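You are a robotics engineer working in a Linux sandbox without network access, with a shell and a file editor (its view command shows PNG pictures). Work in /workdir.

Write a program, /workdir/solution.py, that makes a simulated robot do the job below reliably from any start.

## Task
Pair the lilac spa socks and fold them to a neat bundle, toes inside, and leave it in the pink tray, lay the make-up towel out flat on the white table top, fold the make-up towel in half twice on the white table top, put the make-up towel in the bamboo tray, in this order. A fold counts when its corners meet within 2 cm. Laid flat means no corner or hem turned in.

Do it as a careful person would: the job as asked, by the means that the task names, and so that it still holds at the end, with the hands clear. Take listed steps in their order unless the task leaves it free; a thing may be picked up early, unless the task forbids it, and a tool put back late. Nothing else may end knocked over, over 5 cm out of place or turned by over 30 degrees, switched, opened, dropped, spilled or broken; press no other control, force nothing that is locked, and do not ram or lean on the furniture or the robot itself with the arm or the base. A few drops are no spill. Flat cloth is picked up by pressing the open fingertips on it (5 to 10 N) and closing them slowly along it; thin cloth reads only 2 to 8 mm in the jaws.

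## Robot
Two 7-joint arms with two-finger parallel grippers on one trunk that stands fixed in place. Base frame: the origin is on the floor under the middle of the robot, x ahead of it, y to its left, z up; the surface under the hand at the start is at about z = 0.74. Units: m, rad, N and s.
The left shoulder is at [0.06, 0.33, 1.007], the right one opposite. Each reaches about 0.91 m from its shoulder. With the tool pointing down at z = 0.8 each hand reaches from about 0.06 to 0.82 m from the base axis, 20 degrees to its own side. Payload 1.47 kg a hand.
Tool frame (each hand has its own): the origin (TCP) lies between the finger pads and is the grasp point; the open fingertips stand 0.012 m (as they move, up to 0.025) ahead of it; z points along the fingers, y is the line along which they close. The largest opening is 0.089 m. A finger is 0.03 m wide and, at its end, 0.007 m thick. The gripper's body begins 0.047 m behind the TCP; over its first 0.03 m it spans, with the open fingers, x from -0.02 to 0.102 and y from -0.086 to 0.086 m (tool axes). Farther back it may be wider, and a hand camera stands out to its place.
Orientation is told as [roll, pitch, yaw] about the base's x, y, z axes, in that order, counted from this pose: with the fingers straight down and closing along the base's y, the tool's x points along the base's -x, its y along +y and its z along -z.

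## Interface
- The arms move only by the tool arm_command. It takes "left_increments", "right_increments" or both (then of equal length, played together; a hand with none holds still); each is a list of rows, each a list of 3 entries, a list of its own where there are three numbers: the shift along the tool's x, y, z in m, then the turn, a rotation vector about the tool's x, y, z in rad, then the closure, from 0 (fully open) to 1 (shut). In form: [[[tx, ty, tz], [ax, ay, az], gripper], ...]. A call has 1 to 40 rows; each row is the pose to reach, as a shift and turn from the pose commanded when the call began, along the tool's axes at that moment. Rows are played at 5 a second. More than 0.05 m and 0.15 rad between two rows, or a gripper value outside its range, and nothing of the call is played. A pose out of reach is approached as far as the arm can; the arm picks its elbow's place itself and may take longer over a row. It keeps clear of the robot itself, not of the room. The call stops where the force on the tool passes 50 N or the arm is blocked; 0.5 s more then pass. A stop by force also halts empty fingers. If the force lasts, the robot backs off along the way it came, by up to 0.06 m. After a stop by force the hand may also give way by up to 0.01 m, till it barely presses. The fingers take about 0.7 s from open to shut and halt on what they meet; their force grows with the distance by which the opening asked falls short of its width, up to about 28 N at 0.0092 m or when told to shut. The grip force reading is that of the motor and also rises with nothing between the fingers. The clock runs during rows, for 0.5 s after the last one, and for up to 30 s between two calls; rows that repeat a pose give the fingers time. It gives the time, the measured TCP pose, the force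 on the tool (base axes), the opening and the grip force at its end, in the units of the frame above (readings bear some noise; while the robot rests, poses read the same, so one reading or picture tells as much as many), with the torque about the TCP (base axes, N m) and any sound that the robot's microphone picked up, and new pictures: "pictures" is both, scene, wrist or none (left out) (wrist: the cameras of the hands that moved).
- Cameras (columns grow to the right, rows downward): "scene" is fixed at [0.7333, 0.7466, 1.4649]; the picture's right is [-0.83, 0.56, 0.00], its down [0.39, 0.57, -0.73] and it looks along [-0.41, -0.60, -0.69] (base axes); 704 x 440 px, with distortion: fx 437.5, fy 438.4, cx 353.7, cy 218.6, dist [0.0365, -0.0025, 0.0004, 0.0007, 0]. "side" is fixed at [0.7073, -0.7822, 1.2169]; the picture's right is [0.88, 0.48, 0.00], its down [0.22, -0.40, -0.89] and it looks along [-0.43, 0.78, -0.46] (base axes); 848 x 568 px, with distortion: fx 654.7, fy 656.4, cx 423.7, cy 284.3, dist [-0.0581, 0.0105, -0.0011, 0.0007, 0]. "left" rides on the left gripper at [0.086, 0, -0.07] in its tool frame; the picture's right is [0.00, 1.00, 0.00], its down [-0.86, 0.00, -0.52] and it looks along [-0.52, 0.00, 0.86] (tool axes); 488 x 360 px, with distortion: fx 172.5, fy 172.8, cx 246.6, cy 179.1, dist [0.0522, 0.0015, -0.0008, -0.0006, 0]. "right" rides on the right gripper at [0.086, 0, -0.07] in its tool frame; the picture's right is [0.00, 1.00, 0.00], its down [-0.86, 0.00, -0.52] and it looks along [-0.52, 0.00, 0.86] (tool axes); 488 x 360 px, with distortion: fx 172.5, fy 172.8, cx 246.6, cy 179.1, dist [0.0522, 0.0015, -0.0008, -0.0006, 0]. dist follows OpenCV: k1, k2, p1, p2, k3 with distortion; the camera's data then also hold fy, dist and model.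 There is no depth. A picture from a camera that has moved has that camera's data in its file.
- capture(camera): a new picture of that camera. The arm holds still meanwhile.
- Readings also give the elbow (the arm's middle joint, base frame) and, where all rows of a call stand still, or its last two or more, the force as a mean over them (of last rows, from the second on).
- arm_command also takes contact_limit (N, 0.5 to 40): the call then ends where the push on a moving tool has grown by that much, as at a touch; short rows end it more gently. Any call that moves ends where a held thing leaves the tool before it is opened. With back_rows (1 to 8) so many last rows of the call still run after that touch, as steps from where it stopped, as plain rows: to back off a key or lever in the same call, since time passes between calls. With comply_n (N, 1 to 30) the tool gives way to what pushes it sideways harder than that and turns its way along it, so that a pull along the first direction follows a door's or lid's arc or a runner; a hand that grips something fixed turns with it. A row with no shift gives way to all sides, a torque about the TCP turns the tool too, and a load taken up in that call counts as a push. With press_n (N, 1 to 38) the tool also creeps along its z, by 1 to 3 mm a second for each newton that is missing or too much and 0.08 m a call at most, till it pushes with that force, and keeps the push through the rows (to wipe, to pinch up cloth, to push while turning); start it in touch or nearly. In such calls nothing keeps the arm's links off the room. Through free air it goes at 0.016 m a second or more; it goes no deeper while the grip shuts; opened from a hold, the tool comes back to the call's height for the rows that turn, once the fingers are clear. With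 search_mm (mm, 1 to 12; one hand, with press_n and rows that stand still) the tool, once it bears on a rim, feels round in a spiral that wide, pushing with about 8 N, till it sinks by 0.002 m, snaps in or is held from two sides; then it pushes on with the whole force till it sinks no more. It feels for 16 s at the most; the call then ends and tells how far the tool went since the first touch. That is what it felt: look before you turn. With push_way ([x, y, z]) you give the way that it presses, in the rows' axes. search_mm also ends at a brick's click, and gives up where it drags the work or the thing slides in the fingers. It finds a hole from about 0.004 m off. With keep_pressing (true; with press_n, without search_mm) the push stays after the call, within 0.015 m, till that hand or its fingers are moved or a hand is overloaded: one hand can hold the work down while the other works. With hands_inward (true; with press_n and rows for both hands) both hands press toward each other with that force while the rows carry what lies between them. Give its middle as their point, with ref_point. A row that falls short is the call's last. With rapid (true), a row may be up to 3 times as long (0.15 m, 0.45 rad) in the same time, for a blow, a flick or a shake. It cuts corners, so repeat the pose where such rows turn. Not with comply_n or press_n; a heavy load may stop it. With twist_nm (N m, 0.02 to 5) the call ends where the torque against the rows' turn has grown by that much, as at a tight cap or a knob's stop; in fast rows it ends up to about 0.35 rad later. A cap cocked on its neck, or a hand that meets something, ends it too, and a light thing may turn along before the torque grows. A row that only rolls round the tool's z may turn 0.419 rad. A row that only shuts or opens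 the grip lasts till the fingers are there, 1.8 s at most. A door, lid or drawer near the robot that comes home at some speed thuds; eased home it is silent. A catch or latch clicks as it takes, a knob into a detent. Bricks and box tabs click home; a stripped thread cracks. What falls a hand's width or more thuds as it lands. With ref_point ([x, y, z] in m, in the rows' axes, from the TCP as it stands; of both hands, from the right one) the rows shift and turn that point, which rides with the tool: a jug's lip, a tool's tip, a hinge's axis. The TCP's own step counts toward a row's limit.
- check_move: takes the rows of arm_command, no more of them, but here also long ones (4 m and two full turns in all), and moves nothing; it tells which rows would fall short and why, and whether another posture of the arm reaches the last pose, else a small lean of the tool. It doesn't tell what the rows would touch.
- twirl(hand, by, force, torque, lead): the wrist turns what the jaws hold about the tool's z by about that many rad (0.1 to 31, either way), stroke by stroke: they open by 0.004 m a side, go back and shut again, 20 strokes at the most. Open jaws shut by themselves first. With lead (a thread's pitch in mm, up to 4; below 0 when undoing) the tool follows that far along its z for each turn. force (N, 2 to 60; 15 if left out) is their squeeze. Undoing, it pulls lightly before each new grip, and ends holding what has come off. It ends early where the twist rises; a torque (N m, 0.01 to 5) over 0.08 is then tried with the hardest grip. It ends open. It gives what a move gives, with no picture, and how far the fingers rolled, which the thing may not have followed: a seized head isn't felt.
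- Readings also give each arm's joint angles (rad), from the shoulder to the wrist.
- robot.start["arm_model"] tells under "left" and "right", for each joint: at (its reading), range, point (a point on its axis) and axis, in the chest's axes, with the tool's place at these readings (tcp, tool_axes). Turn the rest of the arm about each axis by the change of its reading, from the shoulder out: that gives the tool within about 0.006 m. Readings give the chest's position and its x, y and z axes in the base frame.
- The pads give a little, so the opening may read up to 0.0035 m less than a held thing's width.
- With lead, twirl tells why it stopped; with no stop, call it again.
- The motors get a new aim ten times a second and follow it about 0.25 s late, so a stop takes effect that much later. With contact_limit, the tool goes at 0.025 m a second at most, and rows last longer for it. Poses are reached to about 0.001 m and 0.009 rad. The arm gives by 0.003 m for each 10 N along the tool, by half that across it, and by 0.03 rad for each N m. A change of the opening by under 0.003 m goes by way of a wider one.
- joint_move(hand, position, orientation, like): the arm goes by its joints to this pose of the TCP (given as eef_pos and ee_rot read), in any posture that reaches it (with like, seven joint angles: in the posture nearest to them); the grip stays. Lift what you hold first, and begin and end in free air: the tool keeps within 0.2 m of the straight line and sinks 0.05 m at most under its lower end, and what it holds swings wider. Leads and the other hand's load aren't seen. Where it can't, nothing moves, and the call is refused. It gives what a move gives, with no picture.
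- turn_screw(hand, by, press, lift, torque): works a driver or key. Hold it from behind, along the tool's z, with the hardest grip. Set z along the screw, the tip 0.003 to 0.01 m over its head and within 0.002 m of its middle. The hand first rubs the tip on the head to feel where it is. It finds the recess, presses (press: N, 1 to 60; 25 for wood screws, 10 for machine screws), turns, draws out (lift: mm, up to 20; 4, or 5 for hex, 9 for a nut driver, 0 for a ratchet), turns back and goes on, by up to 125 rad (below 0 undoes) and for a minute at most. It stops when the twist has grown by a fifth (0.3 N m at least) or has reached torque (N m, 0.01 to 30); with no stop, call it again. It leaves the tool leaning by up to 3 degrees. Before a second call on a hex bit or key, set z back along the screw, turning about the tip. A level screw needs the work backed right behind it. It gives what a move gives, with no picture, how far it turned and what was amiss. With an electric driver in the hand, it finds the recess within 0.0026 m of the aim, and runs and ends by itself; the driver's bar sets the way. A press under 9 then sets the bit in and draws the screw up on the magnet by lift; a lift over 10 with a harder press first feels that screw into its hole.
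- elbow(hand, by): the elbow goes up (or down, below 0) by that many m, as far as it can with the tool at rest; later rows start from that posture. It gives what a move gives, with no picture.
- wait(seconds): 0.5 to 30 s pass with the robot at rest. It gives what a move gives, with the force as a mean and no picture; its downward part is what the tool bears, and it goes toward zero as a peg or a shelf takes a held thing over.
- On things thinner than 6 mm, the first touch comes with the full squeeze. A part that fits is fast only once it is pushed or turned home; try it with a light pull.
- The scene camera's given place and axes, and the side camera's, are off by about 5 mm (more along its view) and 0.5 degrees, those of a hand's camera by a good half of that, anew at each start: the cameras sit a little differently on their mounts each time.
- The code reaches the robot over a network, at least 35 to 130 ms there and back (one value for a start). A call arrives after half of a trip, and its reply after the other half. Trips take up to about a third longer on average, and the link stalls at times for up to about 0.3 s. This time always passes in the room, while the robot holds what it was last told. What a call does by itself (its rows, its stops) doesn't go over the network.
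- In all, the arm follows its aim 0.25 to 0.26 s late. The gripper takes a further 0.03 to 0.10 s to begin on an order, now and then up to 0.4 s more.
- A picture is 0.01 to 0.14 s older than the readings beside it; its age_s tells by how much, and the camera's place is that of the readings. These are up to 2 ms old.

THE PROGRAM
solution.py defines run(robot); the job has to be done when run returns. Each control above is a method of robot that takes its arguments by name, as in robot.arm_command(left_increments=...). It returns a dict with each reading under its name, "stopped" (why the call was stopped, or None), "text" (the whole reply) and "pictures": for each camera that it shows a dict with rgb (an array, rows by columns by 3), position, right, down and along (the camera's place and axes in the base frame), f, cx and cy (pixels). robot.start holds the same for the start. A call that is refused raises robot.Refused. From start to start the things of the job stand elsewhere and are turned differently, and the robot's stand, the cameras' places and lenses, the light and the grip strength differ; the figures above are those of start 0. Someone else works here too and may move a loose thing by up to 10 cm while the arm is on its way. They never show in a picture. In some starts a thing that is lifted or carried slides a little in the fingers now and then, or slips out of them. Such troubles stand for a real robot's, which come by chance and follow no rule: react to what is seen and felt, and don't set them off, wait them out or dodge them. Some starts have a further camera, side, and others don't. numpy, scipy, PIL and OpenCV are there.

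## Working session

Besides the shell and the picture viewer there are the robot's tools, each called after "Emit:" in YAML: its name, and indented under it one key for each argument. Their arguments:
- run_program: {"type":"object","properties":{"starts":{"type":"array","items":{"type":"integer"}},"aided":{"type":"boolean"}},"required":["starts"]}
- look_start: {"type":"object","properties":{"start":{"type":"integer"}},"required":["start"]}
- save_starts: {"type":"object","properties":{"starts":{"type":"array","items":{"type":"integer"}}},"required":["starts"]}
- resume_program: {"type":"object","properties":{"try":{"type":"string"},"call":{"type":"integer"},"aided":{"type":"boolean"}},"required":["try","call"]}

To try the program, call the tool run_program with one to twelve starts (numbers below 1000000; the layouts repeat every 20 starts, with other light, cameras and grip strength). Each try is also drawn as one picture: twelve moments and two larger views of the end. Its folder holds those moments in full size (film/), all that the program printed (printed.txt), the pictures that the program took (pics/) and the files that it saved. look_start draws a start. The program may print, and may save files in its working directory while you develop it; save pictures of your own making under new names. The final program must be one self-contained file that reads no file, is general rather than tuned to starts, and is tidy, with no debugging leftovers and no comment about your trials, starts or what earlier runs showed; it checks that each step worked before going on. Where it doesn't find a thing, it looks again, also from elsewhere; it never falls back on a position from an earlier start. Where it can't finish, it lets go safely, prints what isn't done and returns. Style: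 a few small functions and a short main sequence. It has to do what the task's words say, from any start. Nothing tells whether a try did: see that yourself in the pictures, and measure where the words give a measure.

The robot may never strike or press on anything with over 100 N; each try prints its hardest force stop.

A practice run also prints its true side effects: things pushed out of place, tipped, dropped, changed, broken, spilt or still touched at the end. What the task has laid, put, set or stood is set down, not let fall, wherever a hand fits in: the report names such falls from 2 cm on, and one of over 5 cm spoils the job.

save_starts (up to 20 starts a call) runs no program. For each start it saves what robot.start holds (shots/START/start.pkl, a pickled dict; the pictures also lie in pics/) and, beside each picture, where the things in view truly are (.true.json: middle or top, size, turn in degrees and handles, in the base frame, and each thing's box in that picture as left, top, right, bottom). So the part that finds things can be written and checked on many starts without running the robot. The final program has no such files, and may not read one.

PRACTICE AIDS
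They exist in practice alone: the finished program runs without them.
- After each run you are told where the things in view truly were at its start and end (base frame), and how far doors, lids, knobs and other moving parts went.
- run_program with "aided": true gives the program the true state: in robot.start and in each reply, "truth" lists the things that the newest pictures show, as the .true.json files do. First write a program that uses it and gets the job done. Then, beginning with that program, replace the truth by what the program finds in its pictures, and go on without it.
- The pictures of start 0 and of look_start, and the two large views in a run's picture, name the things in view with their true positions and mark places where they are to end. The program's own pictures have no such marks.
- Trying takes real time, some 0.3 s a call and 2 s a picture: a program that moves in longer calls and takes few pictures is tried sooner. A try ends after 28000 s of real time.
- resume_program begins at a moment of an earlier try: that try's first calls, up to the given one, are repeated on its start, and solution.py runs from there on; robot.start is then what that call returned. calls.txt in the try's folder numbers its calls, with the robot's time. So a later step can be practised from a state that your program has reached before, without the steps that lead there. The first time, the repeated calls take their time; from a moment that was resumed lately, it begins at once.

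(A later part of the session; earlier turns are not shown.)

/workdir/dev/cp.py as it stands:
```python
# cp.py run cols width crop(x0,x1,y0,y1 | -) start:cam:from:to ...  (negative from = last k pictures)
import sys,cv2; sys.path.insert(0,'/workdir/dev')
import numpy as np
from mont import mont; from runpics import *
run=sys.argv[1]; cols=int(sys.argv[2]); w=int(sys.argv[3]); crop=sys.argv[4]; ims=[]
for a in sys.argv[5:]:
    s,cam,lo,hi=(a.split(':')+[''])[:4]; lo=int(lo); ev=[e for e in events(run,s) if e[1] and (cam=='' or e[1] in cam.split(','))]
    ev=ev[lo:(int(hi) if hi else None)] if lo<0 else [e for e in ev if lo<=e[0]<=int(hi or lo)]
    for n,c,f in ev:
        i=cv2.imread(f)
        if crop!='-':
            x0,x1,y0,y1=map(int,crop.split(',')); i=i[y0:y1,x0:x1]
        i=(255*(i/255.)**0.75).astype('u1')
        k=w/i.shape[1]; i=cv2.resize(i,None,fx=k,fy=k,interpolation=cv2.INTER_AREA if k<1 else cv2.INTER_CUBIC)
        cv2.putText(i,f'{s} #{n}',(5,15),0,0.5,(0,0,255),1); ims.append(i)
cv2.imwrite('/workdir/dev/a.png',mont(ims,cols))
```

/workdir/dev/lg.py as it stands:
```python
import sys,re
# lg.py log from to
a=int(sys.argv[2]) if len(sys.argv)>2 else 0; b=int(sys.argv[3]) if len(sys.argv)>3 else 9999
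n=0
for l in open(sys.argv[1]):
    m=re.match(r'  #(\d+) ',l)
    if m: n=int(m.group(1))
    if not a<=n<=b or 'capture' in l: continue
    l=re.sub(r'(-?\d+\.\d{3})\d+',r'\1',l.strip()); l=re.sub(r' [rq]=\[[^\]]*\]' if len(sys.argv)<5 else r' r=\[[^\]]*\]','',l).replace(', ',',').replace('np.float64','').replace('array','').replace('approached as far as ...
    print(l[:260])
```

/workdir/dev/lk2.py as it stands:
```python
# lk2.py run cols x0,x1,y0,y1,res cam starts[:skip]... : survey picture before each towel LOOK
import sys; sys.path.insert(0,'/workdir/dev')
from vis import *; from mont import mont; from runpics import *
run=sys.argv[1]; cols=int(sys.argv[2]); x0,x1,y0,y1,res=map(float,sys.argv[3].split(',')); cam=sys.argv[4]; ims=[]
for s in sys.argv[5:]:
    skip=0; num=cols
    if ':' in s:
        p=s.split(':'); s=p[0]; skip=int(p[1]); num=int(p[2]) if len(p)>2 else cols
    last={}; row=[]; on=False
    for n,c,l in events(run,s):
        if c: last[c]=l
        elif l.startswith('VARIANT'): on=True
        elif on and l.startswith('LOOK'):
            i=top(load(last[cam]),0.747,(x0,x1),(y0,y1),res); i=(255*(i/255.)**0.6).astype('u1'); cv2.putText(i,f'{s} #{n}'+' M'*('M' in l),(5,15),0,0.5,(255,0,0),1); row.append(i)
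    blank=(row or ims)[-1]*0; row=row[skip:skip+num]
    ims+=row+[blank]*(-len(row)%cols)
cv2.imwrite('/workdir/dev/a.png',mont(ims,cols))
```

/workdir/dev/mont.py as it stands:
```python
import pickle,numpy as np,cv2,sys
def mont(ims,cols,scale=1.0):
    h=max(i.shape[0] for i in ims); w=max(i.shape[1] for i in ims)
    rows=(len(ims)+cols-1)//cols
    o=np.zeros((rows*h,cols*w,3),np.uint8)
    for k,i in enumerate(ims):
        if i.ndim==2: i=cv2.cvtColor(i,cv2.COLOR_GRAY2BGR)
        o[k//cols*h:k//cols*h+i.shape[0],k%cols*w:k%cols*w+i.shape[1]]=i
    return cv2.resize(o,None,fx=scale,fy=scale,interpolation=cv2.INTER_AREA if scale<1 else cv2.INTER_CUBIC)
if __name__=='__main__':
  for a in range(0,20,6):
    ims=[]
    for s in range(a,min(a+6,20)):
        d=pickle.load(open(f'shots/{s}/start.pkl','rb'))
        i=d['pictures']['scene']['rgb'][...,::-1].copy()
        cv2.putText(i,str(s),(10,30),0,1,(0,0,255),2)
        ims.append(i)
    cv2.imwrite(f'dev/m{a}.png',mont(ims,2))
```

```bash
cd /workdir; cat > dev/sum.sh <<'E'
r=$1; shift
for s in "$@"; do echo -n "== $s "; grep -v '^  #' runs/${r}_start$s/log.txt | awk '/VARIANT/{f=1} f' | grep -v 'THICK\|UNMOVED\|ROOM\|TIP\|PAIR\|SPAN\|HEMS\|FLAT\|SIGHTS\|MIDDLES' | sed 's/np.float64//g; s/ \[(.*//; s/; the commanded.*//' | cut -c1-100 | tr '\n' '|' | sed 's/LOOK //g'; echo; done
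E
sh dev/sum.sh 013 120 125 129 122 126 132 139 123 127 137 124 128; python dev/lk2.py 013 8 0.22,0.78,-0.42,0.3,0.0033 right 120:1:8 125:1:16 129:1:8 124:1:8 128:1:8; cp dev/a.png dev/b.png;  python dev/lk2.py 013 8 0.22,0.78,-0.42,0.3,0.0033 right 122:1:8 126:1:8 132:1:8 139:1:8 123:1:8 127:1:8 137:1:8
```

```text
== 120 VARIANT As|18 0 0.0338 0.229 0.203 0.73|M|76 0 0.1256 0.447 0.297 0.95|97 0 0.1252 0.444 0.302 0.93|119 0 0.1266 0.442 0.301 0.95|145 1 0.0654 0.293 0.23 0.97|MISHAP stopped in row 6 (right hand): the force on the tool passed its limit at 50 N (the readings a|174 2 0.026 0.208 0.161 0.78|TRAY wood 1.25 [0.572 0.376] 90|BARE 0.0|TRAY wood end [0.572 0.376] 0.0125 [0.304, 0.182, (0.597), 0.208, 0.161, (0.777)]|
== 125 VARIANT Ad|18 0 0.0332 0.217 0.2 0.77|M|MISHAP no long hem of the towel shows|88 0 0.0581 0.479 0.171 0.71|M|MISHAP the fingers caught no cloth|142 0 0.0818 0.531 0.242 0.64|M|201 0 0.1234 0.446 0.304 0.91|222 0 0.1274 0.45 0.3 0.95|244 0 0.129 0.452 0.296 0.96|MISHAP the fingers caught no cloth|265 1 0.1239 0.434 0.297 0.96|291 1 0.0672 0.304 0.226 0.98|MISHAP stopped in row 8 (left hand): the arm was blocked (hand on the other arm)|319 2 0.0203 0.196 0.137 0.76|TRAY wood 1.19 [0.576 0.328] 90|MISHAP the towel has been moved|337 2 0.0204 0.194 0.139 0.76|TRAY wood 1.21 [0.576 0.328] 90|
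== 129 VARIANT As|18 0 0.0318 0.211 0.197 0.76|M|77 0 0.1232 0.446 0.3 0.92|98 0 0.1264 0.451 0.3 0.94|120 0 0.1273 0.45 0.298 0.95|146 1 0.0658 0.298 0.227 0.97|MISHAP the fingers caught no cloth|167 2 0.0609 0.297 0.229 0.9|MISHAP stopped in row 5 (right hand): the force on the tool passed its limit at 50 N (the readings a|196 2 0.0347 0.237 0.171 0.86|TRAY wood 1.31 [0.572 0.424] 90|BARE 0.0|TRAY wood end [0.572 0.424] 0.0 [0.234, 0.165, (0.783), 0.237, 0.171, (0.859)]|
== 122 VARIANT Bd|19 0 0.0335 0.213 0.208 0.75|M|79 0 0.0901 0.443 0.296 0.69|M|139 0 0.1288 0.453 0.301 0.95|160 0 0.1296 0.455 0.298 0.95|186 1 0.0664 0.297 0.23 0.97|MISHAP the fingers caught no cloth|207 2 0.0632 0.294 0.233 0.92|233 2 0.0362 0.235 0.163 0.95|TRAY wood 0.69 [0.836 0.576] 110|BARE 0.0|TRAY wood end [0.836 0.576] 0.0 [0.222, 0.158, (0.788), 0.235, 0.163, (0.946)]|
== 126 VARIANT Bs|18 0 0.0315 0.214 0.199 0.74|M|90 0 0.127 0.45 0.3 0.94|111 0 0.1264 0.455 0.295 0.94|133 0 0.1252 0.45 0.297 0.94|155 0 0.1287 0.45 0.297 0.96|181 1 0.0667 0.294 0.232 0.98|MISHAP stopped in row 7 (right hand): the force on the tool passed its limit at 56 N (the readings a|212 2 0.0363 0.232 0.16 0.98|TRAY wood 0.88 [0.796 0.484] 66|BARE 0.0|TRAY wood end [0.796 0.484] 0.0 [0.223, 0.161, (0.918), 0.232, 0.16, (0.977)]|
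== 132 VARIANT Bd|19 0 0.0325 0.207 0.2 0.79|M|78 0 0.1196 0.451 0.304 0.87|99 0 0.1296 0.452 0.3 0.96|120 0 0.1275 0.448 0.302 0.94|146 1 0.0677 0.312 0.228 0.95|MISHAP stopped in row 5 (right hand): the force on the tool passed its limit at 63 N (the readings a|179 2 0.0361 0.23 0.168 0.93|TRAY wood 1.23 [0.632 0.428] 88|BARE 0.0|TRAY wood end [0.632 0.428] 0.0 [0.219, 0.151, (0.963), 0.23, 0.168, (0.935)]|
== 139 VARIANT Bs|18 0 0.0315 0.209 0.198 0.76|M|88 0 0.1246 0.447 0.296 0.94|110 0 0.1267 0.45 0.294 0.96|131 0 0.1275 0.453 0.298 0.94|157 1 0.0662 0.297 0.23 0.97|MISHAP stopped in row 6 (left hand): the force on the tool passed its limit at 54 N (the readings ar|189 2 0.0418 0.25 0.217 0.77|M|248 0 0.1255 0.448 0.294 0.95|274 1 0.0627 0.293 0.223 0.96|MISHAP stopped in row 6 (right hand): the force on the tool passed its limit at 52 N (the readings a|304 2 0.0223 0.222 0.137 0.73|TRAY wood 0.66 [0.812 0.492] 33|MISHAP the towel has been moved|322 2 0.0222 0.222 0.136 0.73|TRAY wood 0.65 [0.812 0.492] 33|
== 123 VARIANT Cs|18 0 0.0336 0.212 0.207 0.76|M|MISHAP no long hem of the towel shows|64 0 0.0624 0.459 0.199 0.68|M|124 0 0.1207 0.461 0.281 0.93|145 0 0.1302 0.455 0.302 0.95|171 1 0.0679 0.3 0.234 0.97|MISHAP stopped in row 9 (right hand): the force on the tool passed its limit at 50 N (the readings a|201 2 0.0375 0.232 0.168 0.96|TRAY wood 1.29 [0.624 0.372] 90|BARE 0.0|TRAY wood end [0.624 0.372] 0.0 [0.187, 0.169, (0.836), 0.232, 0.168, (0.964)]|
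== 127 VARIANT Cd|18 0 0.0347 0.223 0.212 0.73|M|89 0 0.0578 0.514 0.223 0.5|M|MISHAP the fingers caught no cloth|144 0 0.0713 0.526 0.233 0.58|M|214 0 0.1287 0.454 0.299 0.95|MISHAP the fingers caught no cloth|235 1 0.1234 0.427 0.3 0.97|256 0 0.1282 0.452 0.297 0.96|MISHAP the fingers caught no cloth|278 1 0.1246 0.433 0.3 0.96|304 1 0.0669 0.294 0.235 0.97|MISHAP stopped in row 9 (right hand): the force on the tool passed its limit at 51 N (the readings a|335 2 0.0361 0.233 0.159 0.97|TRAY wood 1.16 [0.772 0.416] 123|
== 137 VARIANT Cs|18 0 0.0333 0.217 0.206 0.75|M|101 0 0.1277 0.454 0.298 0.94|122 0 0.1265 0.455 0.298 0.93|143 0 0.1274 0.456 0.295 0.95|169 1 0.0676 0.296 0.232 0.98|MISHAP the fingers caught no cloth|190 2 0.0625 0.293 0.236 0.9|MISHAP stopped in row 12 (right hand): the arm was blocked (hand on the other arm)|218 2 0.0484 0.27 0.248 0.72|M|299 0 0.0563 0.43 0.248 0.53|
== 124 VARIANT Dd|18 0 0.0332 0.211 0.208 0.75|M|MISHAP the cloth slipped from the fingers|79 0 0.0395 0.25 0.217 0.73|M|149 0 0.1059 0.439 0.3 0.8|170 0 0.0793 0.457 0.295 0.59|M|MISHAP no long hem of the towel shows|241 0 0.0489 0.524 0.165 0.56|M|
== 128 VARIANT Ds|18 0 0.0325 0.208 0.204 0.76|M|78 0 0.1268 0.449 0.296 0.95|99 0 0.1259 0.45 0.295 0.95|120 0 0.1277 0.452 0.293 0.96|146 1 0.0654 0.294 0.226 0.98|MISHAP stopped in row 8 (left hand): the arm was blocked (hand on the other arm)|175 2 0.0277 0.256 0.145 0.74|TRAY wood 1.01 [0.752 0.488] 90|BARE 0.0002|TRAY wood end [0.752 0.488] 0.0 [0.202, 0.159, (0.835), 0.256, 0.145, (0.744)]|
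```

View /workdir/dev/b.png

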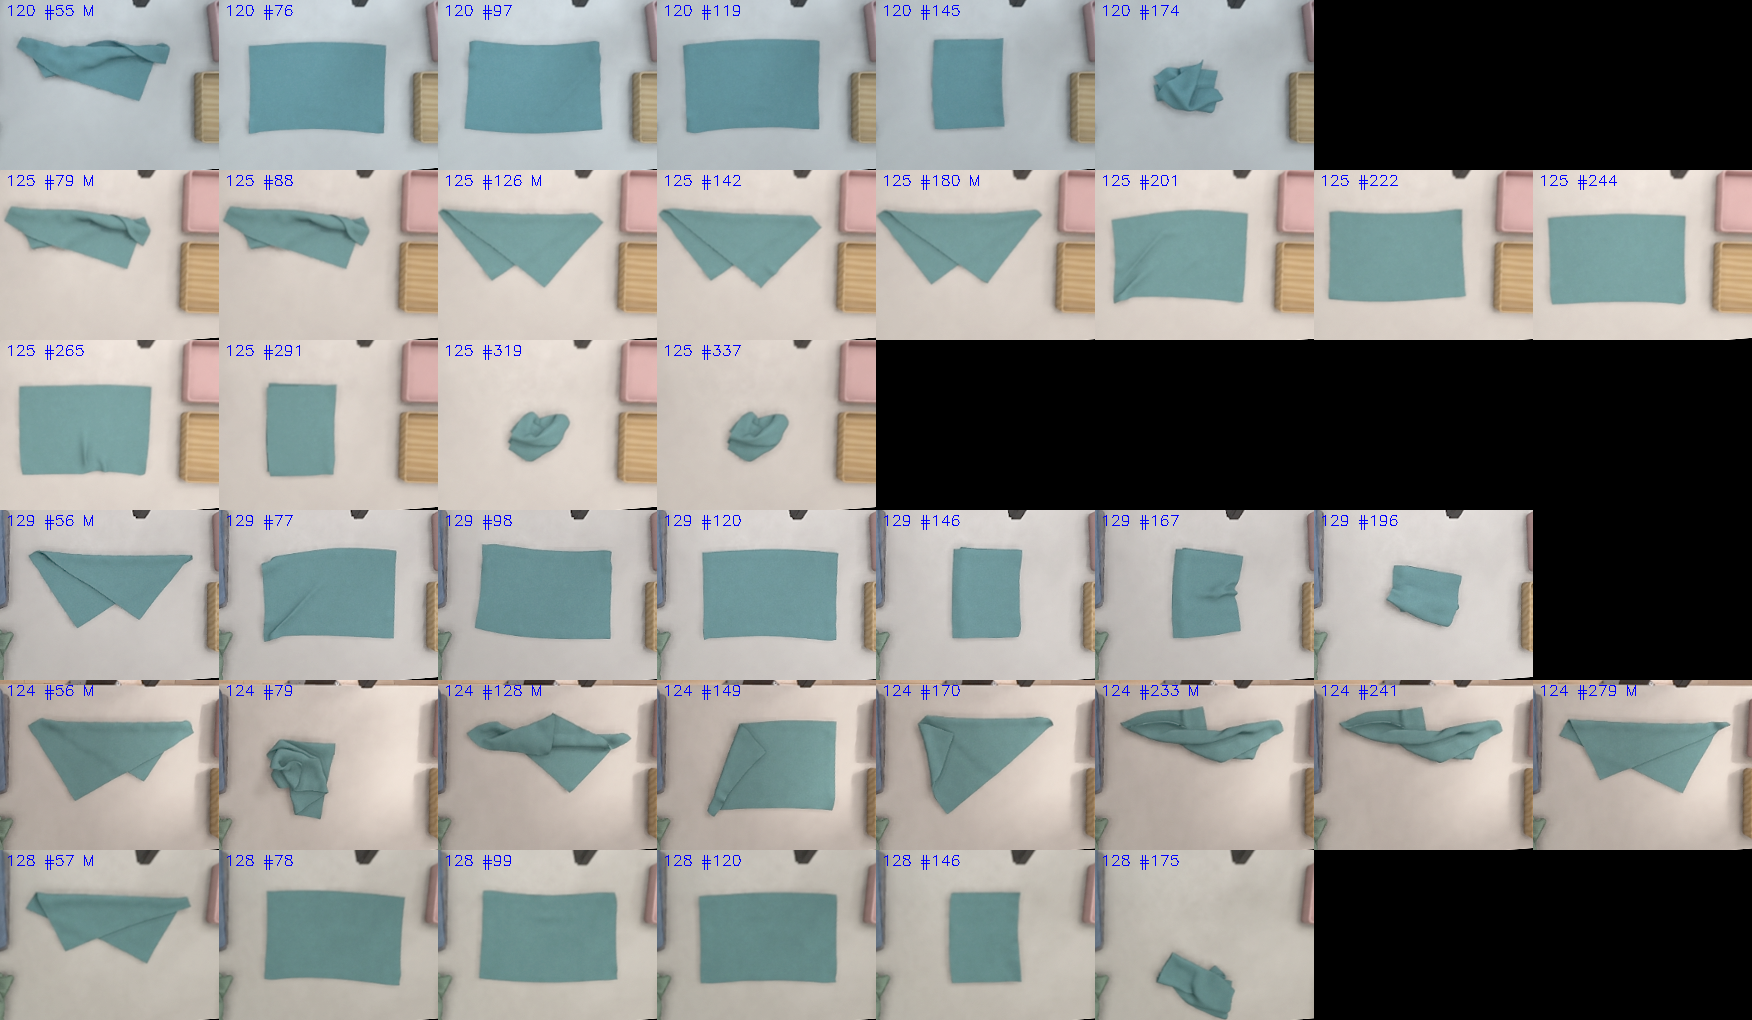

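View /workdir/dev/a.png

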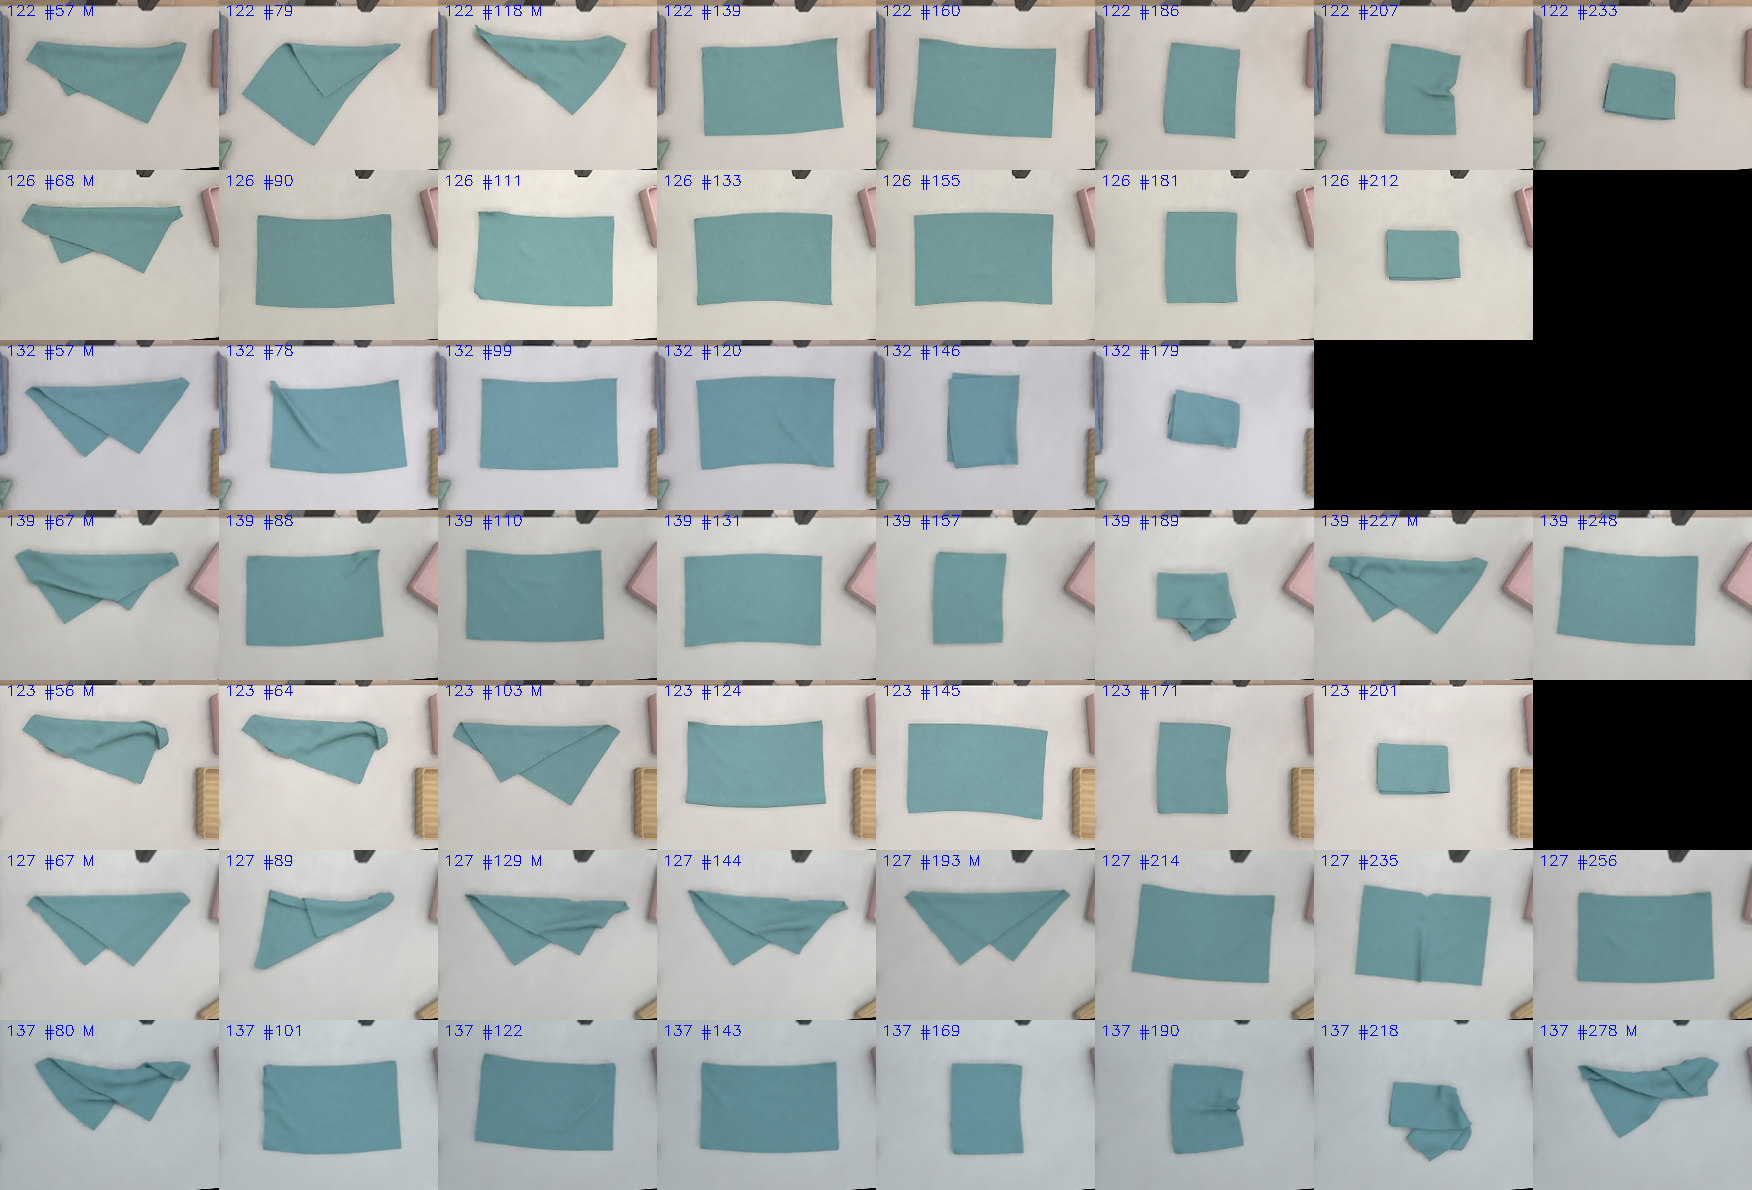

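```bash
cd /workdir && python dev/lg.py runs/013_start126/log.txt 182 206 q | cut -c1-250; python dev/lg.py runs/013_start120/log.txt 150 166 q | cut -c1-250; for s in 125 127 122 129 137; do echo == $s; grep -B5 'caught no cloth' runs/013_start$s/log.txt | grep -v capture | sed 's/ [rq]=\[[^]]*\]//g' | cut -c1-190; done
```

```text
#182 [334.9|8] arm 14  L p=[0.511,-0.071,1.074] q=[0.6,0.5,0.3,1.0,-0.1,1.6,-0.8] F=[-0.9,0.9,-0.2] w=0.088 g=0.1 R p=[0.380,-0.391,1.163] q=[0.8,-0.6,-0.6,1.9,-0.4,1.8,0.2] F=[0.2,0.6,-0.2] w=0.088 g=0.1
#184 [340.1|8] arm 21  L p=[0.512,-0.067,1.076] q=[0.8,0.5,-0.1,1.1,0.1,1.6,1.9] F=[0.9,1.3,-0.1] w=0.088 g=0.0 R p=[0.379,-0.388,1.164] q=[0.8,-0.6,-0.6,1.9,-0.4,1.8,0.2] F=[-0.1,-0.3,-0.6] w=0.088 g=0.0
#185 [341.4|2] arm 3  L p=[0.510,-0.070,1.075] q=[0.8,0.5,-0.2,1.1,0.1,1.6,2.3] F=[0.3,0.2,-0.5] w=0.088 g=0.1 R p=[0.380,-0.390,1.164] q=[0.8,-0.6,-0.6,1.9,-0.4,1.8,0.2] F=[0.0,0.7,0.0] w=0.088 g=0.0
SIGHTS [[[0.507,-0.183],[0.506,0.041]],[[0.503,-0.172],[0.503,0.050]]]
MIDDLES [[0.512,-0.177],[0.511,0.044]]
#187 [346.7|11] arm 21  L p=[0.508,0.014,0.896] q=[0.5,0.3,0.1,1.8,-0.0,1.0,-0.5] F=[0.5,-0.2,0.4] w=0.053 g=0.1 R p=[0.492,-0.199,0.909] q=[1.7,0.1,-1.4,2.2,0.1,0.9,-1.1] F=[0.0,0.3,0.6] w=0.052 g=0.0
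#188 [348.4|4] arm 3  L p=[0.509,0.034,0.868] q=[0.4,0.3,0.2,1.9,-0.1,0.9,-0.9] F=[3.6,4.7,-3.0] w=0.048 g=0.1 R p=[0.507,-0.176,0.873] q=[1.4,0.3,-1.1,2.2,0.4,0.9,-1.5] F=[-2.7,-5.9,3.3] w=0.047 g=0.1
UNMOVED left 0.005
UNMOVED right 0.005
#191 [351.2|10] arm 5  L p=[0.509,0.032,0.769] q=[0.5,0.5,0.1,1.9,-0.1,0.7,-0.9] F=[4.8,9.6,0.2] w=0.048 g=1.2 R p=[0.508,-0.179,0.770] q=[1.2,0.5,-0.8,2.2,0.7,0.7,-1.7] F=[-5.2,-8.2,10.9] w=0.047 g=0.3
#192 [352.6|10] arm 4 {'press_n': 6} L p=[0.51,0.032,0.768] q=[0.5,0.5,0.1,2.0,-0.1,0.7,-0.9] F=[1.8,11.3,5.9] w=0.049 g=2.3 R p=[0.508,-0.179,0.771] q=[1.2,0.5,-0.8,2.2,0.7,0.7,-1.7] F=[-4.3,-9.3,7.0] w=0.047 g=0.5
THICK 0.006 0.0 [ 0. -0.]
THICK 0.009 0.0 [ 0. -0.]
#193 [361.0|97] arm 9 {'press_n': 6} L p=[0.510,0.031,0.770] q=[0.4,0.5,0.1,2.0,-0.1,0.7,-0.9] F=[3.1,10.7,6.2] w=0.008 g=13.7 R p=[0.507,-0.181,0.775] q=[1.2,0.5,-0.9,2.2,0.6,0.7,-1.7] F=[-3.6,-9.7,7.0] w=0.007 g=26.3
#194 [362.0|10] arm 2  L p=[0.508,0.032,0.777] q=[0.4,0.5,0.1,2.0,-0.1,0.7,-0.9] F=[5.3,9.3,-3.2] w=0.008 g=13.0 R p=[0.507,-0.181,0.784] q=[1.2,0.5,-0.9,2.2,0.6,0.7,-1.7] F=[-4.7,-9.6,2.4] w=0.007 g=25.9
#198 [364.5|27] arm 7  L p=[0.510,0.035,0.954] q=[0.4,0.2,0.2,1.8,-0.0,1.1,-1.0] F=[7.2,28.0,-7.3] w=0.008 g=12.7 R p=[0.513,-0.171,0.956] q=[1.5,0.1,-1.3,2.0,0.2,1.1,-1.4] F=[-7.6,-26.5,6.7] w=0.007 g=26.0
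#199 [366.7|25] arm 8  L p=[0.669,0.027,0.948] q=[0.5,0.4,0.1,1.7,-0.4,0.6,-0.8] F=[6.3,27.4,-5.3] w=0.008 g=12.1 R p=[0.668,-0.186,0.953] q=[1.2,0.4,-1.0,1.9,0.4,0.5,-1.6] F=[-7.3,-27.1,5.0] w=0.007 g=25.7
#201 [370.4|24] arm 12  L p=[0.443,0.036,0.773] q=[0.7,0.3,-0.0,2.4,-0.8,0.3,-0.1] F=[12.5,36.4,2.7] w=0.008 g=27.4 R p=[0.440,-0.176,0.779] q=[1.6,0.2,-1.0,2.7,0.4,0.1,-1.4] F=[-7.9,-37.2,19.8] w=0.007 g=27.7
#203 [372.4|16] arm 9  L p=[0.408,0.045,0.791] q=[0.7,0.2,0.0,2.5,-0.7,0.4,-0.2] F=[-0.1,1.2,-1.3] w=0.034 g=0.2 R p=[0.402,-0.170,0.792] q=[2.2,0.1,-1.7,2.7,0.3,0.3,-1.3] F=[-1.1,0.8,-1.0] w=0.033 g=0.0 stopped in row 7 (right hand): the force on th
MISHAP stopped in row 7 (right hand): the force on the tool passed its limit at 56 N (the readings are from after the stop) (hand on the other arm); the commanded pose is now the measured one
#204 [374.8|4] arm 8  R p=[0.405,-0.186,0.914] q=[2.7,0.6,-2.3,2.6,0.5,0.8,-1.5] F=[0.4,-0.1,-0.1] w=0.059 g=0.1
#205 [378.4|7] joi 0 {'hand': 'right','position': [0.43,-0.25,1.18],'orientation': [0,0,3.141],'like': [0.2,-0.3,0,1.8,0,1.6,0.2]} L p=[0.407,0.044,0.793] q=[0.7,0.2,0.0,2.5,-0.7,0.4,-0.2] F=[0.1,0.8,0.0] w=0.034 g=0.0 R p=[0.429,-0.249,1.180] q=[0.2
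#206 [379.8|3] arm 4  R p=[0.379,-0.388,1.163] q=[0.1,-0.5,-0.2,1.9,-0.1,1.7,-0.1] F=[-0.6,0.3,-0.3] w=0.088 g=0.0
SIGHTS [[[0.499,-0.222],[0.493,0.002]],[[0.491,-0.225],[0.485,-0.004]]]
MIDDLES [[0.495,-0.219],[0.488,-0.001]]
#151 [264.2|11] arm 21  L p=[0.492,-0.031,0.897] q=[0.5,0.4,0.3,1.8,-0.1,1.0,-0.4] F=[0.0,1.1,-0.2] w=0.052 g=0.0 R p=[0.483,-0.239,0.909] q=[1.7,-0.4,-1.4,2.2,-0.5,1.0,-0.8] F=[-0.2,0.0,-0.6] w=0.053 g=0.1
#152 [266.1|4] arm 3  L p=[0.500,-0.006,0.869] q=[0.4,0.4,0.3,1.8,-0.1,1.0,-0.8] F=[13.0,5.8,-5.9] w=0.047 g=0.0 R p=[0.496,-0.218,0.872] q=[1.9,-0.5,-1.6,2.3,-0.6,0.9,-0.9] F=[-12.6,-5.1,4.6] w=0.048 g=0.0
UNMOVED left 0.003
UNMOVED right 0.005
#155 [268.3|8] arm 5  L p=[0.502,-0.011,0.769] q=[0.4,0.6,0.2,1.9,-0.2,0.7,-0.7] F=[21.0,10.7,-5.2] w=0.047 g=0.5 R p=[0.491,-0.219,0.771] q=[2.3,-0.6,-2.0,2.3,-0.9,0.7,-0.8] F=[-22.0,-9.2,11.7] w=0.048 g=0.3
#156 [269.7|12] arm 4 {'press_n': 6} L p=[0.504,-0.014,0.767] q=[0.4,0.6,0.2,1.9,-0.2,0.7,-0.8] F=[18.5,14.0,7.7] w=0.048 g=2.5 R p=[0.491,-0.220,0.772] q=[2.3,-0.6,-2.0,2.3,-0.8,0.7,-0.8] F=[-20.3,-9.6,7.7] w=0.048 g=0.1
THICK 0.005 0.0 [ 0. -0.]
THICK 0.009 0.0 [ 0. -0.]
#157 [273.4|39] arm 9 {'press_n': 6} L p=[0.507,-0.014,0.770] q=[0.4,0.6,0.2,1.8,-0.2,0.7,-0.8] F=[24.2,13.6,7.0] w=0.008 g=24.0 R p=[0.489,-0.221,0.773] q=[2.3,-0.6,-2.0,2.3,-0.8,0.7,-0.8] F=[-21.6,-13.7,7.4] w=0.008 g=22.6
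#158 [274.4|11] arm 2  L p=[0.505,-0.013,0.776] q=[0.4,0.6,0.2,1.9,-0.2,0.7,-0.8] F=[23.5,12.6,-0.3] w=0.008 g=23.5 R p=[0.488,-0.221,0.782] q=[2.3,-0.6,-2.0,2.3,-0.8,0.8,-0.8] F=[-22.9,-12.0,1.1] w=0.008 g=22.4
#162 [276.3|15] arm 7  L p=[0.500,-0.006,0.896] q=[0.4,0.4,0.3,1.8,-0.1,1.0,-0.8] F=[-1.5,-0.2,1.5] w=0.008 g=23.4 R p=[0.496,-0.201,0.897] q=[2.0,-0.5,-1.6,2.2,-0.5,1.0,-1.0] F=[0.1,0.7,0.1] w=0.008 g=21.3 stopped in row 6 (right hand): the force on
MISHAP stopped in row 6 (right hand): the force on the tool passed its limit at 50 N (the readings are from after the stop) (hand on the other arm); the commanded pose is now the measured one
#163 [280.4|22] arm 12  L p=[0.497,0.114,1.015] q=[0.2,0.0,0.2,1.9,0.0,1.2,-1.0] F=[-0.2,0.2,0.1] w=0.034 g=0.1
#164 [283.3|21] arm 12  L p=[0.382,0.388,1.166] q=[-0.1,-0.4,-0.0,1.9,-0.0,1.7,-0.2] F=[-0.1,-0.7,-0.1] w=0.088 g=0.0
#165 [284.4|9] arm 2  R p=[0.497,-0.150,0.898] q=[2.2,-0.4,-1.7,2.1,-0.5,1.0,-0.9] F=[-0.4,-0.8,0.1] w=0.008 g=21.8
#166 [287.0|23] arm 10  R p=[0.497,-0.150,0.834] q=[2.6,-0.4,-2.1,2.2,-0.4,0.8,0.3] F=[-0.2,0.7,0.2] w=0.008 g=20.2
== 125
  #131 [266.0|10] arm 4 {'press_n': 6} L p=[0.5946, -0.0716, 0.7667] F=[-0.9, 1.1, 5.6] w=0.0421 g=0.8 R p=[0.3603, -0.4084, 0.7682] F=[0.1, -0.3, 4.1] w=0.0426 g=0.1
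THICK 0.0041 0.003 [ 0. -0.]
THICK 0.0056 0.003 [-0.  0.]
  #132 [268.4|25] arm 9 {'press_n': 6} L p=[0.5852, -0.0842, 0.7674] F=[0.5, 2.5, 5.3] w=0.0027 g=23.7 R p=[0.3705, -0.3948, 0.7694] F=[-0.7, -1.8, 6.7] w=0.0004 g=19.4
  #133 [269.4|8] arm 2  L p=[0.5824, -0.0857, 0.7746] F=[0.0, 0.6, 0.7] w=0.0027 g=24.2 R p=[0.3695, -0.3935, 0.7796] F=[0.3, -0.1, -0.8] w=0.0004 g=20.1
MISHAP the fingers caught no cloth
--
  #255 [477.7|10] arm 4 {'press_n': 6} L p=[0.6381, -0.1457, 0.7702] F=[-2.5, 1.2, 6.5] w=0.0361 g=1.6 R p=[0.3754, -0.1519, 0.7682] F=[-1.8, -1.1, 6.3] w=0.0358 g=0.7
THICK 0.005 0.0 [0.13 0.  ]
THICK 0.0046 0.0 [-0. -0.]
  #256 [480.9|29] arm 9 {'press_n': 6} L p=[0.6391, -0.1455, 0.7719] F=[-2.0, 0.9, 6.3] w=0.0079 g=21.7 R p=[0.3765, -0.1515, 0.7678] F=[-0.6, -0.5, 6.0] w=0.0003 g=21.5
  #257 [482.1|4] arm 2  L p=[0.6377, -0.1438, 0.7768] F=[-0.1, 0.2, -0.3] w=0.0035 g=26.0 R p=[0.375, -0.1523, 0.777] F=[-0.5, -0.1, -0.2] w=0.0003 g=20.9 stopped in row 2 (right hand): the 
MISHAP the fingers caught no cloth
== 127
  #134 [257.5|10] arm 4 {'press_n': 6} L p=[0.5559, 0.0431, 0.7666] F=[-0.7, 0.4, 5.1] w=0.0443 g=0.7 R p=[0.3673, -0.3195, 0.7696] F=[-1.1, 0.7, 5.1] w=0.0441 g=0.7
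THICK 0.0043 0.003 [ 0. -0.]
THICK 0.0073 0.003 [-0. -0.]
  #135 [259.9|20] arm 9 {'press_n': 6} L p=[0.5398, 0.0368, 0.7676] F=[0.3, 0.1, 4.8] w=0.0029 g=28.3 R p=[0.3621, -0.3015, 0.7694] F=[-0.5, -1.0, 4.1] w=0.0 g=18.0
  #136 [260.8|7] arm 2  L p=[0.5369, 0.0375, 0.7751] F=[0.8, 0.1, 0.3] w=0.0029 g=28.4 R p=[0.3617, -0.3015, 0.7797] F=[0.6, 0.7, 0.0] w=0.0 g=18.4
MISHAP the fingers caught no cloth
--
  #225 [423.4|9] arm 4 {'press_n': 6} L p=[0.637, -0.0738, 0.7684] F=[-0.8, 1.1, 5.2] w=0.0356 g=0.2 R p=[0.3767, -0.049, 0.7684] F=[-1.5, -0.9, 5.5] w=0.0354 g=0.4
THICK 0.0048 0.0 [-0.  0.]
THICK 0.0048 0.0 [-0.  0.]
  #226 [431.2|52] arm 9 {'press_n': 6} L p=[0.6379, -0.074, 0.7699] F=[-0.8, 1.3, 6.7] w=0.0053 g=5.0 R p=[0.3775, -0.0488, 0.7685] F=[0.1, -0.8, 6.2] w=0.0 g=22.9
  #227 [432.9|13] arm 2  L p=[0.6369, -0.0733, 0.7769] F=[0.9, -0.4, 0.2] w=0.0053 g=5.3 R p=[0.3754, -0.0491, 0.7777] F=[0.0, -0.2, 0.3] w=0.0 g=22.6
MISHAP the fingers caught no cloth
--
  #267 [501.7|10] arm 4 {'press_n': 6} L p=[0.6439, -0.049, 0.7683] F=[-2.3, 0.1, 4.8] w=0.036 g=0.4 R p=[0.3868, -0.0512, 0.7684] F=[-0.5, -0.1, 5.2] w=0.0365 g=0.4
THICK 0.0047 0.0 [-0. -0.]
THICK 0.0048 0.0 [-0. -0.]
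  #268 [509.1|54] arm 9 {'press_n': 6} L p=[0.6441, -0.0493, 0.7682] F=[-0.4, 0.0, 5.5] w=0.0002 g=22.7 R p=[0.3885, -0.0505, 0.7699] F=[0.8, 0.7, 5.6] w=0.0061 g=5.3
  #269 [510.1|9] arm 2  L p=[0.6422, -0.0482, 0.7754] F=[0.1, -0.4, -0.3] w=0.0002 g=22.8 R p=[0.3859, -0.0516, 0.7785] F=[0.1, -0.9, 0.8] w=0.0061 g=5.3
MISHAP the fingers caught no cloth
== 122
  #197 [378.7|12] arm 4 {'press_n': 6} L p=[0.5322, 0.0346, 0.7683] F=[2.7, 12.5, 5.6] w=0.0488 g=2.7 R p=[0.5079, -0.1745, 0.7725] F=[-3.0, -9.5, 5.9] w=0.0475 g=0.1
THICK 0.0061 0.0 [-0. -0.]
THICK 0.0103 0.0 [-0. -0.]
  #198 [410.1|281] arm 9 {'press_n': 6} L p=[0.5327, 0.0348, 0.7704] F=[2.6, 12.7, 5.6] w=0.0067 g=19.3 R p=[0.5081, -0.1757, 0.777] F=[-4.3, -12.3, 6.1] w=0.0 g=18.0
  #199 [411.7|15] arm 2  L p=[0.5314, 0.0351, 0.7769] F=[3.9, 13.0, -0.2] w=0.0039 g=27.7 R p=[0.5061, -0.1762, 0.786] F=[-3.5, -12.3, 0.8] w=0.0 g=18.4
MISHAP the fingers caught no cloth
== 129
  #157 [270.1|10] arm 4 {'press_n': 6} L p=[0.502, 0.0458, 0.7675] F=[7.8, 18.0, 5.0] w=0.0494 g=3.6 R p=[0.4977, -0.1633, 0.7748] F=[-8.6, -13.8, 9.2] w=0.0476 g=0.1
THICK 0.0053 0.0 [-0. -0.]
THICK 0.0126 0.0 [-0. -0.]
  #158 [279.2|79] arm 9 {'press_n': 6} L p=[0.5037, 0.045, 0.77] F=[7.3, 16.4, 7.3] w=0.0085 g=11.2 R p=[0.4976, -0.1641, 0.7814] F=[-9.9, -15.3, 6.9] w=0.0001 g=22.7
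  #159 [280.2|13] arm 2  L p=[0.5003, 0.0449, 0.7753] F=[7.7, 15.1, -3.5] w=0.0085 g=10.1 R p=[0.4968, -0.1636, 0.7914] F=[-7.8, -14.0, 3.2] w=0.0001 g=22.6
MISHAP the fingers caught no cloth
== 137
  #180 [325.0|12] arm 4 {'press_n': 6} L p=[0.517, 0.0454, 0.7679] F=[0.9, 10.4, 7.8] w=0.0492 g=2.7 R p=[0.5123, -0.1652, 0.7731] F=[-3.4, -7.9, 6.0] w=0.0483 g=0.0
THICK 0.0057 0.0 [ 0. -0.]
THICK 0.0109 0.0 [ 0. -0.]
  #181 [342.6|116] arm 9 {'press_n': 6} L p=[0.5176, 0.045, 0.77] F=[5.0, 10.9, 5.6] w=0.008 g=12.4 R p=[0.5128, -0.1659, 0.7777] F=[-4.6, -10.3, 6.5] w=0.0002 g=20.6
  #182 [343.6|12] arm 2  L p=[0.5155, 0.0456, 0.7764] F=[4.6, 9.3, -2.1] w=0.0069 g=9.7 R p=[0.5099, -0.1661, 0.786] F=[-3.2, -11.4, 1.7] w=0.0002 g=19.8
MISHAP the fingers caught no cloth
```

```bash
cd /workdir && python dev/cp.py 013 4 440 - 126:side:188:204 120:side:152:165 126:left,right:188:198; sed -n 1,60p dev/kin.py
```

```text
import pickle,numpy as np
from scipy.spatial.transform import Rotation as Rot
from scipy.optimize import least_squares
M=pickle.load(open('/workdir/shots/0/start.pkl','rb'))['arm_model']
DOWN=np.diag([-1.,1,-1])
def fk(h,q,pts=False):
    m=M[h]; R=np.eye(3); t=np.zeros(3); P=[]
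    for i in range(7):
        p=np.array(m['point'][i]); P.append(R@p+t+[0,0,1.007]); r=Rot.from_rotvec(np.array(m['axis'][i])*(q[i]-m['at'][i])).as_matrix()
        t=t+R@(p-r@p); R=R@r
    out=R@np.array(m['tcp'])+t+[0,0,1.007], R@np.array(m['tool_axes']).T
    return out+(P,) if pts else out
def ik(h,p,R,q0=None):
    m=M[h]; lo,hi=np.array(m['range']).T
    q0=np.array(m['at'] if q0 is None else q0)
    def f(q):
        a,b=fk(h,q); return np.r_[a-p,0.2*Rot.from_matrix(b@R.T).as_rotvec(),1e-4*(q-q0)]
    s=least_squares(f,q0,bounds=(lo,hi),max_nfev=60); return s.x,np.linalg.norm(s.fun[:6])
def rot(yaw=0.0, pitch=0.0, roll=0.0):
    return Rot.from_euler("z", yaw).as_matrix() @ Rot.from_euler("xy", [roll, pitch]).as_matrix() @ DOWN
if __name__=='__main__':
  for z in (0.77,0.85,1.05,1.2,1.35):
    for tilt in (0,0.3,0.6,0.9):
        ok=[r for r in np.arange(0.1,1.0,0.02) if ik('left',np.array([0.06+r,0.33,z]),rot(0,-tilt)@Rot.from_euler('z',-1.0).as_matrix())[1]<0.002]
        print(z,tilt,round(min(ok),2),round(max(ok),2))
```

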